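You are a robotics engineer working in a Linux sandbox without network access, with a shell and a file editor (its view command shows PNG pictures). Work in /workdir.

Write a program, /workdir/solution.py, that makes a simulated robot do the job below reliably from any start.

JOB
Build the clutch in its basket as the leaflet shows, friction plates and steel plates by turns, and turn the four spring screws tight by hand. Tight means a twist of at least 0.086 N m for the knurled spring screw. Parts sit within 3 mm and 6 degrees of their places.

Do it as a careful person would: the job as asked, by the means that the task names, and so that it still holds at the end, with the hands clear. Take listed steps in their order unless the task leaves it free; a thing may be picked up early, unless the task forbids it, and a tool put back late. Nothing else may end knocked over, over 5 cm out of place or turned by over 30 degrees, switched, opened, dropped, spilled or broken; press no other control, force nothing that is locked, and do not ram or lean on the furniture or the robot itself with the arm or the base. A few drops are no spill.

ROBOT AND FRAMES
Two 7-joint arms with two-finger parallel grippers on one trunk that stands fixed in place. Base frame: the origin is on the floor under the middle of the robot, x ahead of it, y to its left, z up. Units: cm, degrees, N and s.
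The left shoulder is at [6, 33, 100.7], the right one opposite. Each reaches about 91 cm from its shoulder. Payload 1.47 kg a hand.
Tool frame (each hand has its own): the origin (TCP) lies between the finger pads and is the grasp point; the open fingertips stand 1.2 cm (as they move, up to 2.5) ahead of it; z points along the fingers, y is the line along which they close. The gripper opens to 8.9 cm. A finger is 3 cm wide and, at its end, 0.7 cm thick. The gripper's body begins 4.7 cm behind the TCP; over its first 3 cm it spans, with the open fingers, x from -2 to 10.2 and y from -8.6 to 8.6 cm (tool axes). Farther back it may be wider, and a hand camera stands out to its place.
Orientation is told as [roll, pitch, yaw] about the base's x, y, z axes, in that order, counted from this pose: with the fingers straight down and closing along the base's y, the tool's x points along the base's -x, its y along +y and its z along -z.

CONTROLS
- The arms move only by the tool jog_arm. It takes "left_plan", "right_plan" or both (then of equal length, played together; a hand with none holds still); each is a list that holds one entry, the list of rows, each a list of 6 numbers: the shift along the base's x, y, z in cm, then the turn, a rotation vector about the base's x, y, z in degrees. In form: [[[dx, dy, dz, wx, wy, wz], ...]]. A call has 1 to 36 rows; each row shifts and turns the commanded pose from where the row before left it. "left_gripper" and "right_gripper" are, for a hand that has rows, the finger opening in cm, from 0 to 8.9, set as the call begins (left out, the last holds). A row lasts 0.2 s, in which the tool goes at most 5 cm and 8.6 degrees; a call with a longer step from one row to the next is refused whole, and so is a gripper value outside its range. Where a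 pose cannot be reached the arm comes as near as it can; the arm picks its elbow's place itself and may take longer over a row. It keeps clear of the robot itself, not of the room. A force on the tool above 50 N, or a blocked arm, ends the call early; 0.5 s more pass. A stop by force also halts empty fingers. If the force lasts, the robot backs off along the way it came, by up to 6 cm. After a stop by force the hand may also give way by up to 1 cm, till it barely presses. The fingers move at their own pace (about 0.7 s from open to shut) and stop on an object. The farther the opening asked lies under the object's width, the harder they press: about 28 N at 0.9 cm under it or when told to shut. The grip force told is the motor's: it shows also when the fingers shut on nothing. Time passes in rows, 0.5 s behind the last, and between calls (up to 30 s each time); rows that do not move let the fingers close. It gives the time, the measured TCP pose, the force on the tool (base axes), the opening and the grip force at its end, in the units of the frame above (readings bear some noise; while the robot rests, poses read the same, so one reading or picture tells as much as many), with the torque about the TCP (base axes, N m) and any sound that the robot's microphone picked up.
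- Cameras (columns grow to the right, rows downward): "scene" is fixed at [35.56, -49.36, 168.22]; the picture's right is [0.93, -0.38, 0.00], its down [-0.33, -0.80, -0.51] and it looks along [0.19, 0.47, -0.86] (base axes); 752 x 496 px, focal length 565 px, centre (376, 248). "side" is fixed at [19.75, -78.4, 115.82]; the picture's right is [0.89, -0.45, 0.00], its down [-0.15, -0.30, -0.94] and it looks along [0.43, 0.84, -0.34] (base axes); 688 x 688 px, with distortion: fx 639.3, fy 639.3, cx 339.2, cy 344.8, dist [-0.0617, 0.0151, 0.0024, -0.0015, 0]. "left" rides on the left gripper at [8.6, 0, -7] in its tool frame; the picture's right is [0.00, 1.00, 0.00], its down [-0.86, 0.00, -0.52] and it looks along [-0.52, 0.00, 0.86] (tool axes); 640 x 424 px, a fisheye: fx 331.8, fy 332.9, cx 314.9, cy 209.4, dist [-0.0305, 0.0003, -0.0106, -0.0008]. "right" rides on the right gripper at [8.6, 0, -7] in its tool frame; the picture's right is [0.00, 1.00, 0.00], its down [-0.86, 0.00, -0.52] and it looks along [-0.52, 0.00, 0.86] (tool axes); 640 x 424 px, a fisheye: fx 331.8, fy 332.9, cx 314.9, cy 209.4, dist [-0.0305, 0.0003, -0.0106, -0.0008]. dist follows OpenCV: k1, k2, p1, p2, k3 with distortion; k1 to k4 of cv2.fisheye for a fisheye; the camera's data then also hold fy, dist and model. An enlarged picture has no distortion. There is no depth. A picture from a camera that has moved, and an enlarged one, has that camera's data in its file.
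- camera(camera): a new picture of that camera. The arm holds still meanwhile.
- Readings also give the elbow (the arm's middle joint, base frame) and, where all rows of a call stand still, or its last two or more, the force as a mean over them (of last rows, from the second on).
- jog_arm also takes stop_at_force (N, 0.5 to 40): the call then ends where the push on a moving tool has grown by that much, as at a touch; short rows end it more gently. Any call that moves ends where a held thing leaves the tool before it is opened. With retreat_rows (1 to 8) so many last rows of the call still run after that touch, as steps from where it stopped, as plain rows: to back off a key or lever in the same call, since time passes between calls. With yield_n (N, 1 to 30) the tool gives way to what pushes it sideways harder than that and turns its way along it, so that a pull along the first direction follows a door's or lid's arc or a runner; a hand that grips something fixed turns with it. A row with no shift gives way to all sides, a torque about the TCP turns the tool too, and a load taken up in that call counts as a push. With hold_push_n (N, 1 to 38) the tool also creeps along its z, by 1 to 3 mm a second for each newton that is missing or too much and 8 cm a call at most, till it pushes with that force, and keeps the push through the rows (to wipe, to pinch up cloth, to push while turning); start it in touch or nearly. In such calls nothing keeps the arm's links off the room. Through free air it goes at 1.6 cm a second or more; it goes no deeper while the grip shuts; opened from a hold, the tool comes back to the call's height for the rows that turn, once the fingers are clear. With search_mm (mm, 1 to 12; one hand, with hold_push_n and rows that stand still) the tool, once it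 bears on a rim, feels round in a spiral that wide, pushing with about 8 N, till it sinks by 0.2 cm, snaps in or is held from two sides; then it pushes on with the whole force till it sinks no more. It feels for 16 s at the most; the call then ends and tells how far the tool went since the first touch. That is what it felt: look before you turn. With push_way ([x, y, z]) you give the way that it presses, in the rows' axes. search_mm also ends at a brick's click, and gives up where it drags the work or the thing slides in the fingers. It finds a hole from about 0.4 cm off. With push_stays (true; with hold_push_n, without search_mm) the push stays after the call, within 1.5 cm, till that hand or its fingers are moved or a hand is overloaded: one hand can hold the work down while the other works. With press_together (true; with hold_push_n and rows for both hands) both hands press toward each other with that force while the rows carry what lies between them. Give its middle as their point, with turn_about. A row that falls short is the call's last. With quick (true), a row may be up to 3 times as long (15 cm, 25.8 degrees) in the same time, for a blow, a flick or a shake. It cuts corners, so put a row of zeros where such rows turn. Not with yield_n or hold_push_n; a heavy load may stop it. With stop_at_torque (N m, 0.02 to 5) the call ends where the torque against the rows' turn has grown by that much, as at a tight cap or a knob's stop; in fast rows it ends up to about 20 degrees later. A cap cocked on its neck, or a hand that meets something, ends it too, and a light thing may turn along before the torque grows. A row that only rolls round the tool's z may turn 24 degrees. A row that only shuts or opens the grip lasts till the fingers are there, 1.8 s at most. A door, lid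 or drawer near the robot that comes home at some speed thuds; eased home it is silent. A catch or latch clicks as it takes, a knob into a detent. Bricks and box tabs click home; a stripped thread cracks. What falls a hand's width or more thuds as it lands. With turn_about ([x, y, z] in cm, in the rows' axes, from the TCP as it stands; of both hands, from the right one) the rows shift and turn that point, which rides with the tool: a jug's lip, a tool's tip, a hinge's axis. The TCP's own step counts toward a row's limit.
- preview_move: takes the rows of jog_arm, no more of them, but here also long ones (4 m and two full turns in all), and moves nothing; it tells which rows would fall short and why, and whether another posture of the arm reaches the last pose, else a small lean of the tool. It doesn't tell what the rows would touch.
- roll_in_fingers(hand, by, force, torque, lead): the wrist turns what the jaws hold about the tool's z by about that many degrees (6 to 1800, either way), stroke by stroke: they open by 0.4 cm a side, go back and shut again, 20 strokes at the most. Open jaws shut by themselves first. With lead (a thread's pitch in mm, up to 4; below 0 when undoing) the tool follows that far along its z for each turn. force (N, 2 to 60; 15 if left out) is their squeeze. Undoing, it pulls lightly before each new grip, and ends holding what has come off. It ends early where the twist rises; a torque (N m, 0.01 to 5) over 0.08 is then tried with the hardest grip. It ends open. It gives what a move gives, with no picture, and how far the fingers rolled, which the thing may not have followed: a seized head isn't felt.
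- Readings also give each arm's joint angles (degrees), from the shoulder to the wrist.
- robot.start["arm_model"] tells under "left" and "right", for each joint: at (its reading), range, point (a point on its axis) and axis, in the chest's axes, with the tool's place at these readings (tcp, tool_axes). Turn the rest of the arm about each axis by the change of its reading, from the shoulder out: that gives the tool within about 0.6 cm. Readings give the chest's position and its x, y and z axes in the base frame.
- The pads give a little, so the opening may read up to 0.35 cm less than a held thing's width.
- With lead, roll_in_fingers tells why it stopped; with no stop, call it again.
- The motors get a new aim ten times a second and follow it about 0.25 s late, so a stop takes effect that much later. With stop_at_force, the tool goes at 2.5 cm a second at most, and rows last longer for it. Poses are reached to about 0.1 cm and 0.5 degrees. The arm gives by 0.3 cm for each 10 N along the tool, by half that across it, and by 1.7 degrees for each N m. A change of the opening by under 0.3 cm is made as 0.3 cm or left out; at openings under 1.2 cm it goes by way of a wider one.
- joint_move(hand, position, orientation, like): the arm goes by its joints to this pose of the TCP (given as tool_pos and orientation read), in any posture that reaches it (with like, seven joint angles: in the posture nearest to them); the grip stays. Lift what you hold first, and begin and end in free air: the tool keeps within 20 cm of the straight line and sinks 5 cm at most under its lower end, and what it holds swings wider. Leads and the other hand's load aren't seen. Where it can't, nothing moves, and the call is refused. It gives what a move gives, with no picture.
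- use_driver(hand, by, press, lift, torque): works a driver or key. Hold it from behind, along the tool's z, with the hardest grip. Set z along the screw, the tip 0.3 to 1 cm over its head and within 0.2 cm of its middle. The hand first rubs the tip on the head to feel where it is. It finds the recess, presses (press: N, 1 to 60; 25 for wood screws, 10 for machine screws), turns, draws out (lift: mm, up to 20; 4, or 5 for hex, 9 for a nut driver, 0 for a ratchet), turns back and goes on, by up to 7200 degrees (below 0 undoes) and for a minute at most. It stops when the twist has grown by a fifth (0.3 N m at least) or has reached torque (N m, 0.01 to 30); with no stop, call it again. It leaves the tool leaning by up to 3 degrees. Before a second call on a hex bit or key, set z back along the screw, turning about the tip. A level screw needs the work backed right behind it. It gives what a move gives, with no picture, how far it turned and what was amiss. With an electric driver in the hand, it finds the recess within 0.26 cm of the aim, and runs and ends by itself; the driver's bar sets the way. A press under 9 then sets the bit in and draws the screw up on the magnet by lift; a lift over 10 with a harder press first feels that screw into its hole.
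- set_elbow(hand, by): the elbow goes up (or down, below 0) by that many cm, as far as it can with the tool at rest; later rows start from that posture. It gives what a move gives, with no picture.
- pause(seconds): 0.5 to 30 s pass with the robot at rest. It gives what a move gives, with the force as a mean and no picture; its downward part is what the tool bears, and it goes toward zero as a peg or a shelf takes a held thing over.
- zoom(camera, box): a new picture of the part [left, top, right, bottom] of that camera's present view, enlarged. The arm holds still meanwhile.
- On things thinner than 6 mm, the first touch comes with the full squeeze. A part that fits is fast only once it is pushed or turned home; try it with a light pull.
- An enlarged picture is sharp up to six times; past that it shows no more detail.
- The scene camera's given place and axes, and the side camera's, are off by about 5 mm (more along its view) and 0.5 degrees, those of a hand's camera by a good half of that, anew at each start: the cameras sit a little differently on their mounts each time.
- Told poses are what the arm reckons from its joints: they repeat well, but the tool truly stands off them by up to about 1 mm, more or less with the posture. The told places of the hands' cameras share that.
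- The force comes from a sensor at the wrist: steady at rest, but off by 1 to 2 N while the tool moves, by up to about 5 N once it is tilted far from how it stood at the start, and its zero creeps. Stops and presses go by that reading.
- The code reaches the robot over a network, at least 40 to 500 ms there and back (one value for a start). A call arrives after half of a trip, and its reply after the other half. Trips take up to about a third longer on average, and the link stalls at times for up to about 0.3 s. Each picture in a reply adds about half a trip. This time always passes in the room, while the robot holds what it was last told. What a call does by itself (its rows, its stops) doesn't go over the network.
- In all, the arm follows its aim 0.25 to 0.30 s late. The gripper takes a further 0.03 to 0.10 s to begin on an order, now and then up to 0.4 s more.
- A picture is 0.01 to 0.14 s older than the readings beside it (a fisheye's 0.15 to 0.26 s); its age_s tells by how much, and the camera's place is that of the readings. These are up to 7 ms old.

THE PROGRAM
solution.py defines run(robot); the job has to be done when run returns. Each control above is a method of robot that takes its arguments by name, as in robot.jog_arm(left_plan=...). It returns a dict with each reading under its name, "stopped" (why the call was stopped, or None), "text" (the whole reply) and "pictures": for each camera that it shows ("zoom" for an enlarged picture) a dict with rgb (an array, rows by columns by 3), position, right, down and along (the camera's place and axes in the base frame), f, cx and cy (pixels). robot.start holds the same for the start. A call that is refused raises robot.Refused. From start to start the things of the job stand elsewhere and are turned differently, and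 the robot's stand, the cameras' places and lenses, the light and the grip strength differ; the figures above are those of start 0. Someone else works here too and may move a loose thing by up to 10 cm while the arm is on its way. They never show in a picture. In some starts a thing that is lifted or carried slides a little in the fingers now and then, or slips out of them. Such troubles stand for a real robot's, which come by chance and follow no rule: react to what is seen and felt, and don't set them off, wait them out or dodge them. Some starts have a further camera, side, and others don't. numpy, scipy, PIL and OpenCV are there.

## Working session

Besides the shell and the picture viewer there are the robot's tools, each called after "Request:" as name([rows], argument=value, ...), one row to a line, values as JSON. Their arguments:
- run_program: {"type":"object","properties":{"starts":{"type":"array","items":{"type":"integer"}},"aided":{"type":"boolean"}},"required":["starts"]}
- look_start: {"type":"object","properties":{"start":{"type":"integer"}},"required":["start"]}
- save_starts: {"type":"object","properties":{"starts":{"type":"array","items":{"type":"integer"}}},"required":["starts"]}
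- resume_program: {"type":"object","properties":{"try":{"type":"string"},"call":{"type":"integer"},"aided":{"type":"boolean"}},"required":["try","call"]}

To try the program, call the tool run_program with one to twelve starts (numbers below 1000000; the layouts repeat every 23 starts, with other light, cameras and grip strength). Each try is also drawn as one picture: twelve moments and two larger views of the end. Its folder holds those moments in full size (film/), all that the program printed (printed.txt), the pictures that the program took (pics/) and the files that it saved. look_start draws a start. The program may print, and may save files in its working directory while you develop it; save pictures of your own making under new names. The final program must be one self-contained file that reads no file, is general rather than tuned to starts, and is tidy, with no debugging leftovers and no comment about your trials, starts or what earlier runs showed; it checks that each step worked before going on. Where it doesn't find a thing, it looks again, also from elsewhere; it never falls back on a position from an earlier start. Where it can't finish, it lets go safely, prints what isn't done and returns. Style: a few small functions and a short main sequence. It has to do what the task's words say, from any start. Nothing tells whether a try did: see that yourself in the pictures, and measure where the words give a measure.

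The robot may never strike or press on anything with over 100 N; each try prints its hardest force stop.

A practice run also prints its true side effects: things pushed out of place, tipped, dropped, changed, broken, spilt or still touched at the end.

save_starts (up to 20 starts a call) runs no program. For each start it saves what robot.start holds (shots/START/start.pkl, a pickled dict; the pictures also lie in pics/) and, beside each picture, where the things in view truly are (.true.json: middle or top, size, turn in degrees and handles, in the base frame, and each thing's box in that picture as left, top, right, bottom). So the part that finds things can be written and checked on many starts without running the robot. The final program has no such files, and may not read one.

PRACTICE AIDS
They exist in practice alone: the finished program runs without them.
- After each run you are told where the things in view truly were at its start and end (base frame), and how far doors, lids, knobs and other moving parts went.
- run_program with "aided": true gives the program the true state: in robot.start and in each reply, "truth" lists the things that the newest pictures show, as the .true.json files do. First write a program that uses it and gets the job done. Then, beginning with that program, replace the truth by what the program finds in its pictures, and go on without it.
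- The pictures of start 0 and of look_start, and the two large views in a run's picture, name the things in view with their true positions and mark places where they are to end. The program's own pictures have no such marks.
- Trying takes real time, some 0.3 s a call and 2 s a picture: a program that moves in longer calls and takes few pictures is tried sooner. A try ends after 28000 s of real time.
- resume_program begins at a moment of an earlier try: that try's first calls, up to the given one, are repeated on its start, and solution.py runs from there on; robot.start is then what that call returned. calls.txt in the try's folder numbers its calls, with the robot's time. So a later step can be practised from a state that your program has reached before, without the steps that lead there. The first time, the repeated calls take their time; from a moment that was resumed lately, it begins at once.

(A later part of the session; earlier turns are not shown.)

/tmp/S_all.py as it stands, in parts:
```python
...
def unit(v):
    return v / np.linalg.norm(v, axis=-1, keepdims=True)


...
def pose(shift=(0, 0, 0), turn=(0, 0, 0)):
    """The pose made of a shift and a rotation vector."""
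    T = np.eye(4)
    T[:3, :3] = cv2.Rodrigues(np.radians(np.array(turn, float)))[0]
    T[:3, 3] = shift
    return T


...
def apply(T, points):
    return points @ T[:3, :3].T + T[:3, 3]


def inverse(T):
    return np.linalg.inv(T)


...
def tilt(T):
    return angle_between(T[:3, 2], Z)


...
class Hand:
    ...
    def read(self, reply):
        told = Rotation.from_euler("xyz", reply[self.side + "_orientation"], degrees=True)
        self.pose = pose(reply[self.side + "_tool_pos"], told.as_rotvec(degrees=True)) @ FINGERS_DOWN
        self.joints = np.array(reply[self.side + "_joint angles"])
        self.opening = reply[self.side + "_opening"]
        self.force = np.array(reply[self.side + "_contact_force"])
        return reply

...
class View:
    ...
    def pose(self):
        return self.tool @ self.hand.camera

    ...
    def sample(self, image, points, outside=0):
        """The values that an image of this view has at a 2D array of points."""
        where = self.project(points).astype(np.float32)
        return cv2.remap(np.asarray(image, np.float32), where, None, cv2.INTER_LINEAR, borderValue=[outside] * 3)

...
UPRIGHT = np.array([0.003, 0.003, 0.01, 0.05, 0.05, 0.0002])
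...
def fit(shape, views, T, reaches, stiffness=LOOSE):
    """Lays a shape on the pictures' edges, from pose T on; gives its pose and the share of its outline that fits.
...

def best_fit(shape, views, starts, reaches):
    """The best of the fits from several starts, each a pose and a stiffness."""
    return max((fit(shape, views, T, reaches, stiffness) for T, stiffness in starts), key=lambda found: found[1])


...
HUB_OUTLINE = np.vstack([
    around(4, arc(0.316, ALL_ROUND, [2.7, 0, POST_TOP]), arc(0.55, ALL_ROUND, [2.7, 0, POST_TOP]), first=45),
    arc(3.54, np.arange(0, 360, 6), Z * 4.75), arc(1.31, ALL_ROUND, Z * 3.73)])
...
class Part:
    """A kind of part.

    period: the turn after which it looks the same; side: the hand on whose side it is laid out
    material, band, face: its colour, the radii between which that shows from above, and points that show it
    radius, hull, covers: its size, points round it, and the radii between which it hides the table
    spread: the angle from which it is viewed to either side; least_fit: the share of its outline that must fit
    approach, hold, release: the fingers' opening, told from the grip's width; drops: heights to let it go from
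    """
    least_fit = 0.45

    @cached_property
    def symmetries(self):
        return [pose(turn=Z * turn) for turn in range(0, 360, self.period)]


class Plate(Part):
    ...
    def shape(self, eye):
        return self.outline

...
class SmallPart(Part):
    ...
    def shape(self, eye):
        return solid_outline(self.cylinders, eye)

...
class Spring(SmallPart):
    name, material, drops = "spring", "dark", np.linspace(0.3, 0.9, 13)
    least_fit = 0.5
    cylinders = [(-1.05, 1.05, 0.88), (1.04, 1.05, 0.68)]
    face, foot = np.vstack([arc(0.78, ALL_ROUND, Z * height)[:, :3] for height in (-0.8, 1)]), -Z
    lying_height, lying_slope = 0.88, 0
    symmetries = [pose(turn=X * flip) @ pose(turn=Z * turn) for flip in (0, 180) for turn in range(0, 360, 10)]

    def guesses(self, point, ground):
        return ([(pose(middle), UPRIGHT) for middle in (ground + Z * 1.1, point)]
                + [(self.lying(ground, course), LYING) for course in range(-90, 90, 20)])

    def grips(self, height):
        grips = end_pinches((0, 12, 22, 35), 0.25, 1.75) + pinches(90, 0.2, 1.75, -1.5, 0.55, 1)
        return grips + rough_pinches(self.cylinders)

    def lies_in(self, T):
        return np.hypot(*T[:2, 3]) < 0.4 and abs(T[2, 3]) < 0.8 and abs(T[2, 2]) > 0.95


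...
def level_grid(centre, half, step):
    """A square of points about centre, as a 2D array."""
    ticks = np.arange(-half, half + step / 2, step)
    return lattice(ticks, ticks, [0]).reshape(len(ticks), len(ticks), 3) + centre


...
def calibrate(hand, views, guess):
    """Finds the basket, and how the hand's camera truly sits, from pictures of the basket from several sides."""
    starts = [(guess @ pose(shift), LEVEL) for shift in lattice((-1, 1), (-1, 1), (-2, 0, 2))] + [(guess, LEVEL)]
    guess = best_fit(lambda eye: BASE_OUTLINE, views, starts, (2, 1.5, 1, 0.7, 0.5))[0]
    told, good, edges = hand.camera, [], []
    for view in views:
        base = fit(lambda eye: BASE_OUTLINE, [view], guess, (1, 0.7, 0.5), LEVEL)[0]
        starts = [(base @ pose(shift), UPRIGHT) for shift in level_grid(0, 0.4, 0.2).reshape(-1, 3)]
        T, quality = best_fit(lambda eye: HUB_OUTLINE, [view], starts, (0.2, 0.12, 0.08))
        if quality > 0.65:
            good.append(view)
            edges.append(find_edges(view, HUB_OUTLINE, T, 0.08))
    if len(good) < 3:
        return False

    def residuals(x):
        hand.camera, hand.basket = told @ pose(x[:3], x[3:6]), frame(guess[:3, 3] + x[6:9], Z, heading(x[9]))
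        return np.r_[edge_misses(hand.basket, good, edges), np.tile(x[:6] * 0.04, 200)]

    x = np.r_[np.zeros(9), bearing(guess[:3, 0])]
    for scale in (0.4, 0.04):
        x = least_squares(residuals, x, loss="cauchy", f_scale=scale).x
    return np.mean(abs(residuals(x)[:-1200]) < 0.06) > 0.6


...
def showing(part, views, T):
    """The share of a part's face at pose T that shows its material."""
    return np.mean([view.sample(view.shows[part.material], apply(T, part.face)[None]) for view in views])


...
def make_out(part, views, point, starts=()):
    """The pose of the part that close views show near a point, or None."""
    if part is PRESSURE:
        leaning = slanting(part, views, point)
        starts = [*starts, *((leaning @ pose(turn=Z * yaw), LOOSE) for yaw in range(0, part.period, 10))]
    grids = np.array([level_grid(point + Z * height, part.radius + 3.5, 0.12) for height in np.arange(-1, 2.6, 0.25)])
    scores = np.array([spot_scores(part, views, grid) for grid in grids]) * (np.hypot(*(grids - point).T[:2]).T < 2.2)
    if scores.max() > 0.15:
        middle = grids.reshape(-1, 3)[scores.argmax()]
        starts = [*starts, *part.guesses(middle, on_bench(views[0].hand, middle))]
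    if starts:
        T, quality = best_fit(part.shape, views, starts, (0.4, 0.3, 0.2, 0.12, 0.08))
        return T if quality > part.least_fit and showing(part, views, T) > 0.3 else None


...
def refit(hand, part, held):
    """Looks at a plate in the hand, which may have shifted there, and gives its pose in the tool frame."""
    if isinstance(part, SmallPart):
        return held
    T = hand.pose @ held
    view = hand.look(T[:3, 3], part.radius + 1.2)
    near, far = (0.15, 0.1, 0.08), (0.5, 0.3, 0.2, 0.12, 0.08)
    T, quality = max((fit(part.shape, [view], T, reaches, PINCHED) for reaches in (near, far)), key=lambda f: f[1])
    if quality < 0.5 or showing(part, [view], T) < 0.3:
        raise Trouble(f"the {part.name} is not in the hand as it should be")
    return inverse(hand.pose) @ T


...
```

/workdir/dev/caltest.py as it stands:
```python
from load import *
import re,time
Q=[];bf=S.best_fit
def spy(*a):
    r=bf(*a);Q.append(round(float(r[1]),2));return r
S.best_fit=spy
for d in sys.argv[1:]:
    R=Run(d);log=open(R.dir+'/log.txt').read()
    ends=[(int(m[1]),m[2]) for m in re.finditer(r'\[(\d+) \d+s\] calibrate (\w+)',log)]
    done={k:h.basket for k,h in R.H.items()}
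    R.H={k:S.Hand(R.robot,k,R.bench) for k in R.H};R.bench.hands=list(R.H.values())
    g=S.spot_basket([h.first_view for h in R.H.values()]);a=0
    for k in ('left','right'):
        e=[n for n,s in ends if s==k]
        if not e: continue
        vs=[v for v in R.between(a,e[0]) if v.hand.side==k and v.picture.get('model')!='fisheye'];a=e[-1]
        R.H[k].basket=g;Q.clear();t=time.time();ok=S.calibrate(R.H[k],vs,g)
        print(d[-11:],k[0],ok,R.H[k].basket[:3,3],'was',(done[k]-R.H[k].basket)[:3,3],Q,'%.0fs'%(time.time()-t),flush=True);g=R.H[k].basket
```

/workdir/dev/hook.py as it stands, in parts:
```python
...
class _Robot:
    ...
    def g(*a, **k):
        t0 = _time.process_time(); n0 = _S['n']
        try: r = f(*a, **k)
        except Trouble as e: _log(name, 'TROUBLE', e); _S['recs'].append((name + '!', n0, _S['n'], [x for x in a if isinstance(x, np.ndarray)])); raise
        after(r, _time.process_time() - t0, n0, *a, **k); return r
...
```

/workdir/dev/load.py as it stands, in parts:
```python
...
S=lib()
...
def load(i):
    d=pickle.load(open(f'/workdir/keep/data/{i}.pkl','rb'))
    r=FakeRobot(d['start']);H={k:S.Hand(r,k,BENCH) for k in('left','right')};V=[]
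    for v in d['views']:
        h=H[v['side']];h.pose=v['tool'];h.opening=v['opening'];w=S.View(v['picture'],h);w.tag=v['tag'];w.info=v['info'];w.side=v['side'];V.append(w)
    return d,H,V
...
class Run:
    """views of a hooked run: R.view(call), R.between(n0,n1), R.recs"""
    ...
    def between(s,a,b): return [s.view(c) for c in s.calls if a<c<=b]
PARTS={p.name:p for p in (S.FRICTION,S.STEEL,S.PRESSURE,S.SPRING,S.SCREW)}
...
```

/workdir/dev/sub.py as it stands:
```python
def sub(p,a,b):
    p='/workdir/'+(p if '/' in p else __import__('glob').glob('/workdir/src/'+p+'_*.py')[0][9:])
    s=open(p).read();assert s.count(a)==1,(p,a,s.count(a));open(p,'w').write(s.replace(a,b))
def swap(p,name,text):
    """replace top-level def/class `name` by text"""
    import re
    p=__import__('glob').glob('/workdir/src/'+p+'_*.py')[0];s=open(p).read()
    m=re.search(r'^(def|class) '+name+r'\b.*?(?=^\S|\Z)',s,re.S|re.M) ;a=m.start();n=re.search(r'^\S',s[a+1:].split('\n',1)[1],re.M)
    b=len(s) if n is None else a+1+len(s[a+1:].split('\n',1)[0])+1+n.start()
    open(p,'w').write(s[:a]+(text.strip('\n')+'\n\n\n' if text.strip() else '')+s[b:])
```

```bash
cd /workdir; cat > /tmp/e.py <<'E'
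from sub import *
sub('d','''def best_fit(shape, views, starts, reaches):
    """The best of the fits from several starts, each a pose and a stiffness."""
    return max((fit(shape, views, T, reaches, stiffness) for T, stiffness in starts), key=lambda found: found[1])
''','''def alignment(shape, views, T):
    """How far the pictures' edges run along a shape's outline at pose T (up to 1) or across it (down to -1)."""
    scores = []
    for view in views:
        eye = apply(inverse(T), view.pose[:3, 3])
        points, along = np.hsplit(shape(eye), 2)
        rays = unit(points - eye)
        across = unit(np.cross(along, rays))
        strip = points + np.linspace(-0.06, 0.06, 7)[:, None, None] * across
        ends = [[view.sample(view.tones, apply(T, strip + way * step))[..., 2] for step in (0.03, -0.03)]
                for way in (across, np.cross(rays, across))]
        change_across, change_along = (((ahead - behind) ** 2).mean(0) for ahead, behind in ends)
        scores += list((change_across - change_along) / (change_across + change_along + 0.015 ** 2))
    return np.mean(scores)


def best_fit(shape, views, starts, reaches):
    """The best of the fits from several starts, each a pose and a stiffness."""
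    fits = [fit(shape, views, T, reaches, stiffness) for T, stiffness in starts]
    return max(fits, key=lambda found: found[1] + alignment(shape, views, found[0]))
''')
sub('i','if quality < 0.5 or showing(part, [view], T) < 0.3:','if quality < 0.5 or showing(part, [view], T) < 0.15:')
E
dev/py /tmp/e.py; cat > dev/allfits.py <<'E'
from load import *
half=int(sys.argv[1]);out=[]
for name in sorted(glob.glob('runs/039_start*')+glob.glob('runs/038_start*')+['runs/037_start46','runs/037_start49','runs/037_start50','runs/034_start45'])[half::2]:
    R=Run(name);n=0
    for r in R.recs:
        if r[0]!='inspect': continue
        part=PARTS[r[3]];n+=1
        if r[5] is not None and part is not S.SCREW and r[4][2]>78 and n%3: continue
        cs=[c for c in R.calls if r[1]<c<=r[2] and R.d['views'][c]['picture'].get('model')!='fisheye'][:2]
        if not cs: continue
        w={'screw':'screw','spring':'clutch spring'}.get(r[3],r[3]);tr=[t for t in R.d['views'][cs[0]]['truth'] if w in t['name'] and 'block' not in t['name']]
        vs=[R.view(c) for c in cs];got=[];bf=S.best_fit
        def spy(shape,views,starts,reaches):
            got.extend(S.fit(shape,views,T,reaches,st) for T,st in starts);return got[0]
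        S.best_fit=spy;S.make_out(part,vs,r[4],(r[6][0] if r[6] else r[7]) or ());S.best_fit=bf
        if got: out.append(dict(run=name,calls=cs,part=r[3],truth=tr,point=r[4],T=[g[0] for g in got],F=np.array([[q,S.alignment(part.shape,vs,T),S.showing(part,vs,T)] for T,q in got])))
pickle.dump(out,open(f'keep/all{half}.pkl','wb'))
E
timeout 570 dev/py dev/allfits.py 0 & timeout 570 dev/py dev/allfits.py 1; wait; cat > /tmp/b.py <<'E'
from load import *
D=sum((pickle.load(open(f'keep/all{h}.pkl','rb')) for h in(0,1)),[])
C={'friction plate': -.15, 'steel plate': -.1, 'pressure plate': .3, 'spring': 0, 'screw': -.2}
def err(o,k):
    T=o['T'][k];c=S.apply(T,S.Z*C[o['part']])
    if not o['truth']: return 9,9,99
    t=min(o['truth'],key=lambda t:np.linalg.norm(c-t['centre']));e=c-t['centre'];a,b=S.tilt(T),t.get('tilt',0)
    if o['part']=='spring': a,b=min(a,180-a),min(b,180-b)
    return np.hypot(*e[:2]),abs(e[2]),abs(a-b)
for p in C:
    O=[o for o in D if o['part']==p];print('==',p,len(O))
    for nm,w in(('q',[1,0,0]),('q+al',[1,1,0])):
        K=[(o['F']@w).argmax() for o in O];E=np.array([err(o,k) for o,k in zip(O,K)]);F=np.array([o['F'][k] for o,k in zip(O,K)])
        good=(E[:,0]<.4)&(E[:,1]<.6)&(E[:,2]<15);acc=(F[:,0]>PARTS[p].least_fit)&(F[:,2]>.3)
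        print(' ',nm,'good',good.sum(),'accepted good',(good&acc).sum(),'accepted bad',(~good&acc).sum(),'err90',np.percentile(E[good],90,axis=0),'max',E[good].max(0))
    print('  good q',np.sort(F[good,0])[:4],'al',np.sort(F[good,1])[:4],'sum',np.sort(F[good,:2].sum(1))[:4]);b=~good&(F[:,2]>.3)
    print('  bad showing>.3:',[(O[i]['run'][-10:],O[i]['calls'][0],F[i].round(2).tolist()) for i in np.nonzero(b)[0][np.argsort(-F[b,:2].sum(1))][:5]])
E
dev/py /tmp/b.py
```

```text
== friction plate 83
  q good 83 accepted good 81 accepted bad 0 err90 [0.09 0.09 0.35] max [0.13 0.17 2.72]
  q+al good 83 accepted good 81 accepted bad 0 err90 [0.09 0.09 0.35] max [0.13 0.17 2.67]
  good q [0.7  0.7  0.72 0.72] al [0.7  0.7  0.72 0.72] sum [1.39 1.42 1.45 1.47]
  bad showing>.3: []
== steel plate 53
  q good 51 accepted good 51 accepted bad 0 err90 [0.14 0.12 0.37] max [0.16 0.15 1.02]
  q+al good 51 accepted good 51 accepted bad 0 err90 [0.14 0.12 0.37] max [0.16 0.15 1.02]
  good q [0.69 0.74 0.82 0.82] al [0.62 0.63 0.63 0.64] sum [1.3  1.45 1.46 1.47]
  bad showing>.3: []
== pressure plate 27
  q good 27 accepted good 27 accepted bad 0 err90 [0.09 0.12 0.71] max [0.15 0.13 0.8 ]
  q+al good 27 accepted good 27 accepted bad 0 err90 [0.09 0.12 0.71] max [0.15 0.13 0.8 ]
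  good q [0.91 0.92 0.92 0.92] al [0.63 0.63 0.65 0.65] sum [1.57 1.57 1.57 1.58]
  bad showing>.3: []
== spring 220
  q good 167 accepted good 164 accepted bad 15 err90 [0.15 0.19 3.84] max [0.26 0.48 9.9 ]
  q+al good 183 accepted good 175 accepted bad 0 err90 [0.15 0.2  3.18] max [0.23 0.48 6.66]
  good q [0.46 0.47 0.48 0.48] al [0.47 0.47 0.49 0.51] sum [0.98 0.99 1.   1.01]
  bad showing>.3: [('37_start46', 296, [0.4, 0.32, 0.41]), ('39_start47', 171, [0.34, 0.29, 0.3]), ('37_start46', 342, [0.42, 0.16, 0.7]), ('37_start46', 320, [0.36, 0.19, 0.65]), ('37_start49', 296, [0.41, 0.1, 0.55])]
== screw 248
  q good 236 accepted good 236 accepted bad 0 err90 [0.15 0.13 1.4 ] max [0.28 0.24 5.81]
  q+al good 236 accepted good 236 accepted bad 0 err90 [0.15 0.13 1.36] max [0.29 0.24 5.81]
  good q [0.56 0.57 0.63 0.64] al [0.4  0.41 0.44 0.45] sum [1.04 1.05 1.1  1.11]
  bad showing>.3: []
```

```bash
cd /workdir; cat > /tmp/e.py <<'E'
from sub import *
swap('d','best_fit','''
def best_fit(shape, views, starts, reaches):
    """The best of the fits from several starts (each a pose and a stiffness), and its score of up to 1."""
    fits = [fit(shape, views, T, reaches, stiffness) for T, stiffness in starts]
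    return max(((T, (quality + alignment(shape, views, T)) / 2) for T, quality in fits), key=lambda found: found[1])
''')
sub('h','''        T, quality = best_fit(part.shape, views, starts, (0.4, 0.3, 0.2, 0.12, 0.08))
        return T if quality > part.least_fit and showing(part, views, T) > 0.3 else None''','''        T, score = best_fit(part.shape, views, starts, (0.4, 0.3, 0.2, 0.12, 0.08))
        return T if score > 0.42 and showing(part, views, T) > 0.3 else None''')
sub('e','''    spread: the angle from which it is viewed to either side; least_fit: the share of its outline that must fit
''','''    spread: the angle from which it is viewed to either side
''')
sub('e','''    """
    least_fit = 0.45
''','''    """
''')
sub('e','    least_fit = 0.5\n','')
sub('f','''        T, quality = best_fit(lambda eye: HUB_OUTLINE, [view], starts, (0.2, 0.12, 0.08))
        if quality > 0.65:''','''        T, score = best_fit(lambda eye: HUB_OUTLINE, [view], starts, (0.2, 0.12, 0.08))
        if score > 0.55:''')
E
dev/py /tmp/e.py; (dev/py dev/caltest.py runs/037_start* runs/034_start3* > /tmp/c1 &  dev/py dev/caltest.py runs/038_start* runs/039* > /tmp/c2; wait); cat /tmp/c1 /tmp/c2 | python -c "
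import sys,re,numpy as np
L=sys.stdin.read().strip().split('\n');print(len(L),sum('True' in l for l in L))
Q=[eval(re.findall(r'\[[^\]]*\]',l)[2]) for l in L];H=np.sort(np.concatenate([q[1:] for q in Q]));print(H[:8],np.median(H))
W=np.array([re.findall(r'\[([^\]]*)\]',l)[1].split() for l in L],float);print(np.sort(abs(W).max(1))[-5:])"
cat > /tmp/b.py <<'E'
from load import *
globals().update({k:v for k,v in S.__dict__.items() if not k.startswith('__')})
R=Run('keep/runs/037_start47');h=R.H['left'];vs=R.between(0,15);B=pose([59,14,74])
print([[round(float(best_fit(lambda e:HUB_OUTLINE,[v],[(B@pose(s+o),UPRIGHT) for s in level_grid(0,.4,.2).reshape(-1,3)],(.2,.12,.08))[1]),2) for v in vs] for o in ([1.3,0,0],[0,-1.3,0],[1,1,1])])
E
dev/py /tmp/b.py
```

```text
67 67
[0.71 0.73 0.74 0.75 0.76 0.76 0.76 0.76] 0.81
[0.02 0.02 0.02 0.04 0.44]
[[0.31, 0.31, 0.28, 0.23, 0.29], [0.29, 0.35, 0.26, 0.23, 0.3], [0.27, 0.38, 0.33, 0.21, 0.57]]
```

```bash
cd /workdir && ls src dev keep && wc -l src/* && grep -n "score > 0.55" -n src/*.py && cat dev/build.sh
```

```text
dev:
__pycache__
allfits.py
base.py
baskets.json
build.sh
caltest.py
cands.py
collect.py
e1.py
e2.py
e3.py
e4.py
e5.py
e_replay.py
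errs.py
fake.py
hook.py
load.py
m1.py
m2.py
m3.py
mc.py
mc2.py
mont.py
py
resume.py
rooms.py
side0.py
springs.py
springs2.py
sub.py
summ.py
t1.py
t2.py
t3.py
truth.py
vis.py
x_ring.py

keep:
008
009
011
all0.pkl
all1.pkl
data
runs
springs0.pkl
springs1.pkl
springsF0.pkl
springsF1.pkl
src_022
src_028
src_033b
src_036
src_038

src:
a_head.py
b_hand.py
c_view.py
d_fit.py
e_parts.py
f_basket.py
g_motion.py
h_search.py
i_handle.py
j_main.py
   94 src/a_head.py
  147 src/b_hand.py
   72 src/c_view.py
  105 src/d_fit.py
  204 src/e_parts.py
   62 src/f_basket.py
  141 src/g_motion.py
  114 src/h_search.py
  226 src/i_handle.py
  135 src/j_main.py
 1300 total
src/f_basket.py:47:        if score > 0.55:
#!/bin/bash
# build.sh [extra dev files]: concatenates src (+ hooks) into solution.py
cd /workdir; cat src/*.py "$@" > solution.py; python -m py_compile solution.py && wc -l solution.py
```

```bash
cd /workdir && cat src/a_head.py src/b_hand.py src/c_view.py
```

```text
"""Builds the clutch: five plates, the pressure plate, four springs and four hand-tight screws.

Lengths are in cm, angles in degrees, poses are 4 x 4 matrices in the base frame.
"""
import itertools
from collections import namedtuple
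from contextlib import suppress
from functools import cached_property, lru_cache

import cv2
import numpy as np
from scipy import ndimage
from scipy.optimize import differential_evolution, least_squares
from scipy.spatial.transform import Rotation

X, Y, Z = np.eye(3)


class Trouble(Exception):
    """A step did not work."""


# ---------------------------------------------------------------- geometry

def unit(v):
    return v / np.linalg.norm(v, axis=-1, keepdims=True)


def heading(angle):
    """Level unit vector(s) at an angle from the base's x."""
    a = np.radians(angle)
    return np.stack([np.cos(a), np.sin(a), 0 * a], -1)


def bearing(v):
    return np.degrees(np.arctan2(v[1], v[0]))


def wrap(angle, period=360):
    return (angle + period / 2) % period - period / 2


def angle_between(a, b):
    return np.degrees(np.arccos(np.clip(a @ b, -1, 1)))


def pose(shift=(0, 0, 0), turn=(0, 0, 0)):
    """The pose made of a shift and a rotation vector."""
    T = np.eye(4)
    T[:3, :3] = cv2.Rodrigues(np.radians(np.array(turn, float)))[0]
    T[:3, 3] = shift
    return T


def frame(origin, z, x=X):
    """The pose at origin with this z axis, and its x axis as near to x as can be."""
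    if abs(unit(z) @ unit(x)) > 0.9999:
        x = np.roll(x, 1)
    y = unit(np.cross(z, x))
    T = pose(origin)
    T[:3, :3] = np.c_[np.cross(y, unit(z)), y, unit(z)]
    return T


def apply(T, points):
    return points @ T[:3, :3].T + T[:3, 3]


def inverse(T):
    return np.linalg.inv(T)


def step_between(A, B):
    """Shift and rotation vector, in the base's axes, that lead from pose A to pose B."""
    turn = Rotation.from_matrix(B[:3, :3] @ A[:3, :3].T).as_rotvec(degrees=True)
    return np.r_[B[:3, 3] - A[:3, 3], turn]


def distance(A, B):
    return np.linalg.norm(A[:3, 3] - B[:3, 3])


def tilt(T):
    return angle_between(T[:3, 2], Z)


def raised(T, height):
    return pose(Z * height) @ T


def lattice(xs, ys, zs):
    return np.array(list(itertools.product(xs, ys, zs)), float)


# ---------------------------------------------------------------- the hands

FINGERS_DOWN = pose(turn=(0, 180, 0))
FINGER = 0.7


def fingertip(opening):
    """How far the fingertips stand ahead of the TCP."""
    return np.sqrt(5.47 ** 2 - (opening / 2 - 0.9) ** 2) - 2.95


def pad_outline(opening):
    """Points round the edge of one finger's pad, on both of its faces."""
    edge = [(1.1, 0), (1.38, 0.12), (1.5, 0.4), (0.55, 0), (0, 0)]
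    edge += [(1.5, back) for back in (0.9, 1.4, 2, 2.6, 3.3, 4)]
    return np.array([(sign * x, opening / 2 + out, fingertip(opening) - back)
                     for x, back in edge for sign in (1, -1) for out in (0, FINGER / 2, FINGER)])


@lru_cache
def hand_points(opening):
    """Points on the outside of the whole gripper, in the tool frame."""
    half, tip = opening / 2, fingertip(opening)
    side = np.vstack([
        pad_outline(opening),
        lattice((-0.6, 0, 0.6), [half + 1.35], tip - np.array([0.8, 1.5, 2.5, 3.5])),
        lattice((-1.4, 1.4), [half + 0.3, half + 1.8], [tip - 4.4]),
        lattice((-0.8, 0.8), [5.1 + 0.42 * opening], [-3.9]),
        lattice((-2.3, 0, 2.3), (0, 1.7, 3.4, 5), [-4.5]),
        lattice((-3.2, 3.2), (0, 2.5, 5), (-8, -12)),
        lattice((-4.4, 0, 4.4), (0, 5.5), (-16, -20, -25)),
        lattice([-6.4], (0, 2.1), (-7.4, -9.5, -11.8)),
        lattice((7, 9, 11), (0, 1.7), (-6.3, -10))])
    return np.vstack([side, side * [1, -1, 1]])


class Hand:
    """One arm with its gripper and its camera."""

    def __init__(self, robot, side, bench):
        self.robot, self.side, self.bench = robot, side, bench
        self.arm = {key: np.array(value) for key, value in robot.start["arm_model"][side].items()}
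        self.chest = np.array(robot.start["chest position"])
        self.shoulder = self.chest + self.arm["point"][0]
        self.read(robot.start)
        picture = robot.start["pictures"][side]
        self.camera = inverse(self.pose) @ frame(*(np.array(picture[key]) for key in ("position", "along", "right")))
        colours = picture["rgb"].reshape(-1, 3).astype(float)
        self.table_colour = np.median(colours[colours[:, 2] > 1.2 * colours[:, 0] + 8], axis=0)
        self.first_view = View(picture, self)
        self.basket = raised(self.pose, -35)

    def read(self, reply):
        told = Rotation.from_euler("xyz", reply[self.side + "_orientation"], degrees=True)
        self.pose = pose(reply[self.side + "_tool_pos"], told.as_rotvec(degrees=True)) @ FINGERS_DOWN
        self.joints = np.array(reply[self.side + "_joint angles"])
        self.opening = reply[self.side + "_opening"]
        self.force = np.array(reply[self.side + "_contact_force"])
        return reply

    def call(self, control, **arguments):
        try:
            return getattr(self.robot, control)(**arguments)
        except self.robot.Refused as refusal:
            raise Trouble(f"{control} was refused ({refusal})") from refusal

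    def chain(self, joints):
        """The tool's pose, the joints' axes and points on them, at these joint angles."""
        T, axes, points = pose(self.chest), [], []
        for axis, point, angle in zip(self.arm["axis"], self.arm["point"], joints - self.arm["at"]):
            axes.append(T[:3, :3] @ axis)
            points.append(apply(T, point))
            T = T @ pose(point, axis * angle) @ pose(-point)
        tool = frame(self.arm["tcp"], self.arm["tool_axes"][2], self.arm["tool_axes"][0])
        return T @ tool, np.array(axes), np.array(points)

    def stretch(self, T):
        """Distance from the shoulder to the wrist with the tool at T."""
        flange = T[:3, 3] - 24.7 * T[:3, 2] - self.shoulder
        along = flange @ T[:3, 2]
        return np.hypot(along, np.sqrt(flange @ flange - along ** 2) - 7.6)

    def solve(self, T):
        """Elbow-up joint angles for pose T, well within their ranges, or None."""
        if not 24 < self.stretch(T) < 63.8:
            return None
        sense = self.arm["axis"][0][2]
        joints = np.array([sense * bearing(T[:3, 3] - self.shoulder), 30, 0, 80, 0, 50, 0])
        left = inverse(self.chain(joints)[0]) @ T
        joints[6] = sense * bearing([left[0, 0] + left[1, 1], left[1, 0] - left[0, 1]])
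        for _ in range(30):
            tool, axes, points = self.chain(joints)
            miss = step_between(tool, T) / np.repeat([30, 57.3], 3)
            if np.linalg.norm(miss) < 2e-3:
                joints = wrap(joints)
                return joints if abs(joints[6]) < 160 and abs(joints[4]) < 130 and joints[5] > -70 else None
            J = np.c_[np.cross(axes, tool[:3, 3] - points) / 30, axes].T * [1, 1, 0, 1, 1, 1, 1]
            change = np.degrees(np.linalg.solve(J.T @ J + 1e-3 * np.eye(7), J.T @ miss))
            joints += change / max(1, abs(change).max() / 20)
            joints[3] = max(joints[3], 28)
        return None

    def jog(self, rows, opening=None, **options):
        """Plays rows; tells whether they ran to their end."""
        if opening is not None:
            options[self.side + "_gripper"] = float(np.clip(opening, 0, 8.9))
        for first in range(0, len(rows), 36):
            options[self.side + "_plan"] = [np.array(rows[first:first + 36], float).tolist()]
            if self.read(self.call("jog_arm", **options))["stopped"]:
                return False
        return True

    def follow(self, path, opening=None, pace=3.0, **options):
        """Goes through poses on straight lines, at pace cm a row, and eases into the last."""
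        rows = []
        for A, B in zip([self.pose] + path, path):
            step = step_between(A, B)
            count = int(max(np.linalg.norm(step[:3]) / pace, np.linalg.norm(step[3:]) / 8.4)) + 1
            rows += [step / count] * count
        return self.jog(rows[:-1] + [rows[-1] * part for part in (0.7, 0.3, 0, 0, 0)], opening, **options)

    def right_posture(self, joints):
        """Brings an elbow that has swung aside up again; these joint angles give the tool's pose with it up."""
        T = self.pose
        if abs(self.joints[2]) > 20:
            self.read(self.call("set_elbow", hand=self.side, by=15))
        if abs(self.joints[2]) > 60:
            angles = Rotation.from_matrix((T @ inverse(FINGERS_DOWN))[:3, :3]).as_euler("xyz", degrees=True)
            with suppress(Trouble):
                self.read(self.call("joint_move", hand=self.side, position=T[:3, 3].tolist(),
                                    orientation=angles.tolist(), like=joints.tolist()))

    def set_fingers(self, opening):
        self.jog([np.zeros(6)], opening)

    def look(self, point=None, radius=None):
        """A whole picture, or an enlarged one of what lies within radius of point."""
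        if point is None:
            return View(self.call("camera", camera=self.side)["pictures"][self.side], self)
        ball = point + radius * unit(lattice(*[(-1, 0.01, 1)] * 3))
        rim = self.first_view.pixels(apply(inverse(self.pose @ self.camera), ball))
        size = self.first_view.rgb.shape[1::-1]
        low = np.clip(rim.min(0), 0, np.subtract(size, 40))
        box = np.r_[low, np.clip(rim.max(0), low + 40, size)].astype(int).tolist()
        return View(self.call("zoom", camera=self.side, box=box)["pictures"]["zoom"], self)


# ---------------------------------------------------------------- pictures

class View:
    """A picture of a hand's camera, with its projection and the materials that it shows."""

    def __init__(self, picture, hand):
        self.picture, self.hand, self.rgb = picture, hand, picture["rgb"]
        self.tool, self.opening = hand.pose, hand.opening

    @property
    def pose(self):
        return self.tool @ self.hand.camera

    def pixels(self, seen):
        """Pixel coordinates of points given in the camera's frame."""
        p = self.picture
        off_axis = np.hypot(seen[..., :1], seen[..., 1:2]) + 1e-9
        if p.get("model") == "fisheye":
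            angle = np.minimum(np.arctan2(off_axis, seen[..., 2:]), 1.3)
            scale = angle * np.polyval([*p["dist"][::-1], 1], angle ** 2) / off_axis
        else:
            scale = 1 / np.maximum(seen[..., 2:], 0.1)
        return seen[..., :2] * scale * [p["f"], p.get("fy", p["f"])] + [p["cx"] - 0.5, p["cy"] - 0.5]

    def project(self, points):
        return self.pixels(apply(inverse(self.pose), points))

    def sample(self, image, points, outside=0):
        """The values that an image of this view has at a 2D array of points."""
        where = self.project(points).astype(np.float32)
        return cv2.remap(np.asarray(image, np.float32), where, None, cv2.INTER_LINEAR, borderValue=[outside] * 3)

    def relative(self, floor):
        """How much warmer, yellower and brighter than the table each pixel is, on a log scale."""
        light = cv2.GaussianBlur(self.rgb.astype(np.float32), (0, 0), 1)
        r, g, b = np.log((light + floor) / (self.hand.table_colour + floor)).transpose(2, 0, 1)
        return r - g, g - b, g

    @cached_property
    def tones(self):
        return np.dstack(self.relative(20)).astype(np.float32) * np.float32([1, 1, 0.4])

    def fingers(self):
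        """A mask of the hand's own fingers."""
        mask = np.zeros(self.rgb.shape[:2], np.uint8)
        pad = np.vstack([pad_outline(self.opening) + shift for shift in lattice((-0.2, 0.2), (-0.2, 0.7), [0.2])])
        linkage = lattice((-1.5, 1.5), self.opening / 2 + np.array([0, 2.2]), [fingertip(self.opening) - 3.4])
        linkage = np.vstack([linkage, lattice((-1.5, 1.5), (2, 6 + 0.42 * self.opening), (-3, -5))])
        for piece, sign in itertools.product((pad, linkage), (1, -1)):
            corners = self.project(apply(self.tool, piece * [1, sign, 1])).astype(np.int32)
            cv2.fillConvexPoly(mask, cv2.convexHull(corners), 1)
        return mask > 0

    @cached_property
    def shows(self):
        """A mask for each material, told apart by how its colour differs from the table's."""
        warm, yellow, green = self.relative(4)
        blue, hue = green - yellow, warm + yellow
        bluish = (hue < 0.24) & (blue > -1.3)
        span = int(3.2 * self.picture["f"] / max(self.pose[2, 3] - self.hand.basket[2, 3], 12))
        table_nearby = ndimage.grey_closing(np.where(bluish, blue, -9), size=span)
        dark = blue < np.where(table_nearby > -9, table_nearby, -0.1) - 0.42
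        patch = np.full(2, max(span // 12, 2))
        plain_grey = ndimage.binary_opening(abs(cv2.blur(hue, patch) - 0.49) < 0.055, np.ones(2 * patch))
        gold = (yellow > 0.8) & (yellow > warm + 0.3)
        wood = (hue > 0.72) & (warm < 0.58) & ~gold
        lining = (warm > 0.58) & (warm < 1.05) & (yellow > 0.4) & ~gold
        steel = (abs(hue - 0.46) < 0.22) & (green > -0.3)
        return {"table": bluish & ~(dark & (hue > 0.17)), "dark": dark & (hue < 0.7) & ~plain_grey & ~self.fingers(),
                "gold": gold, "red": warm > 1.05, "lining": lining, "steel": steel, "flat": wood | lining | steel}
```

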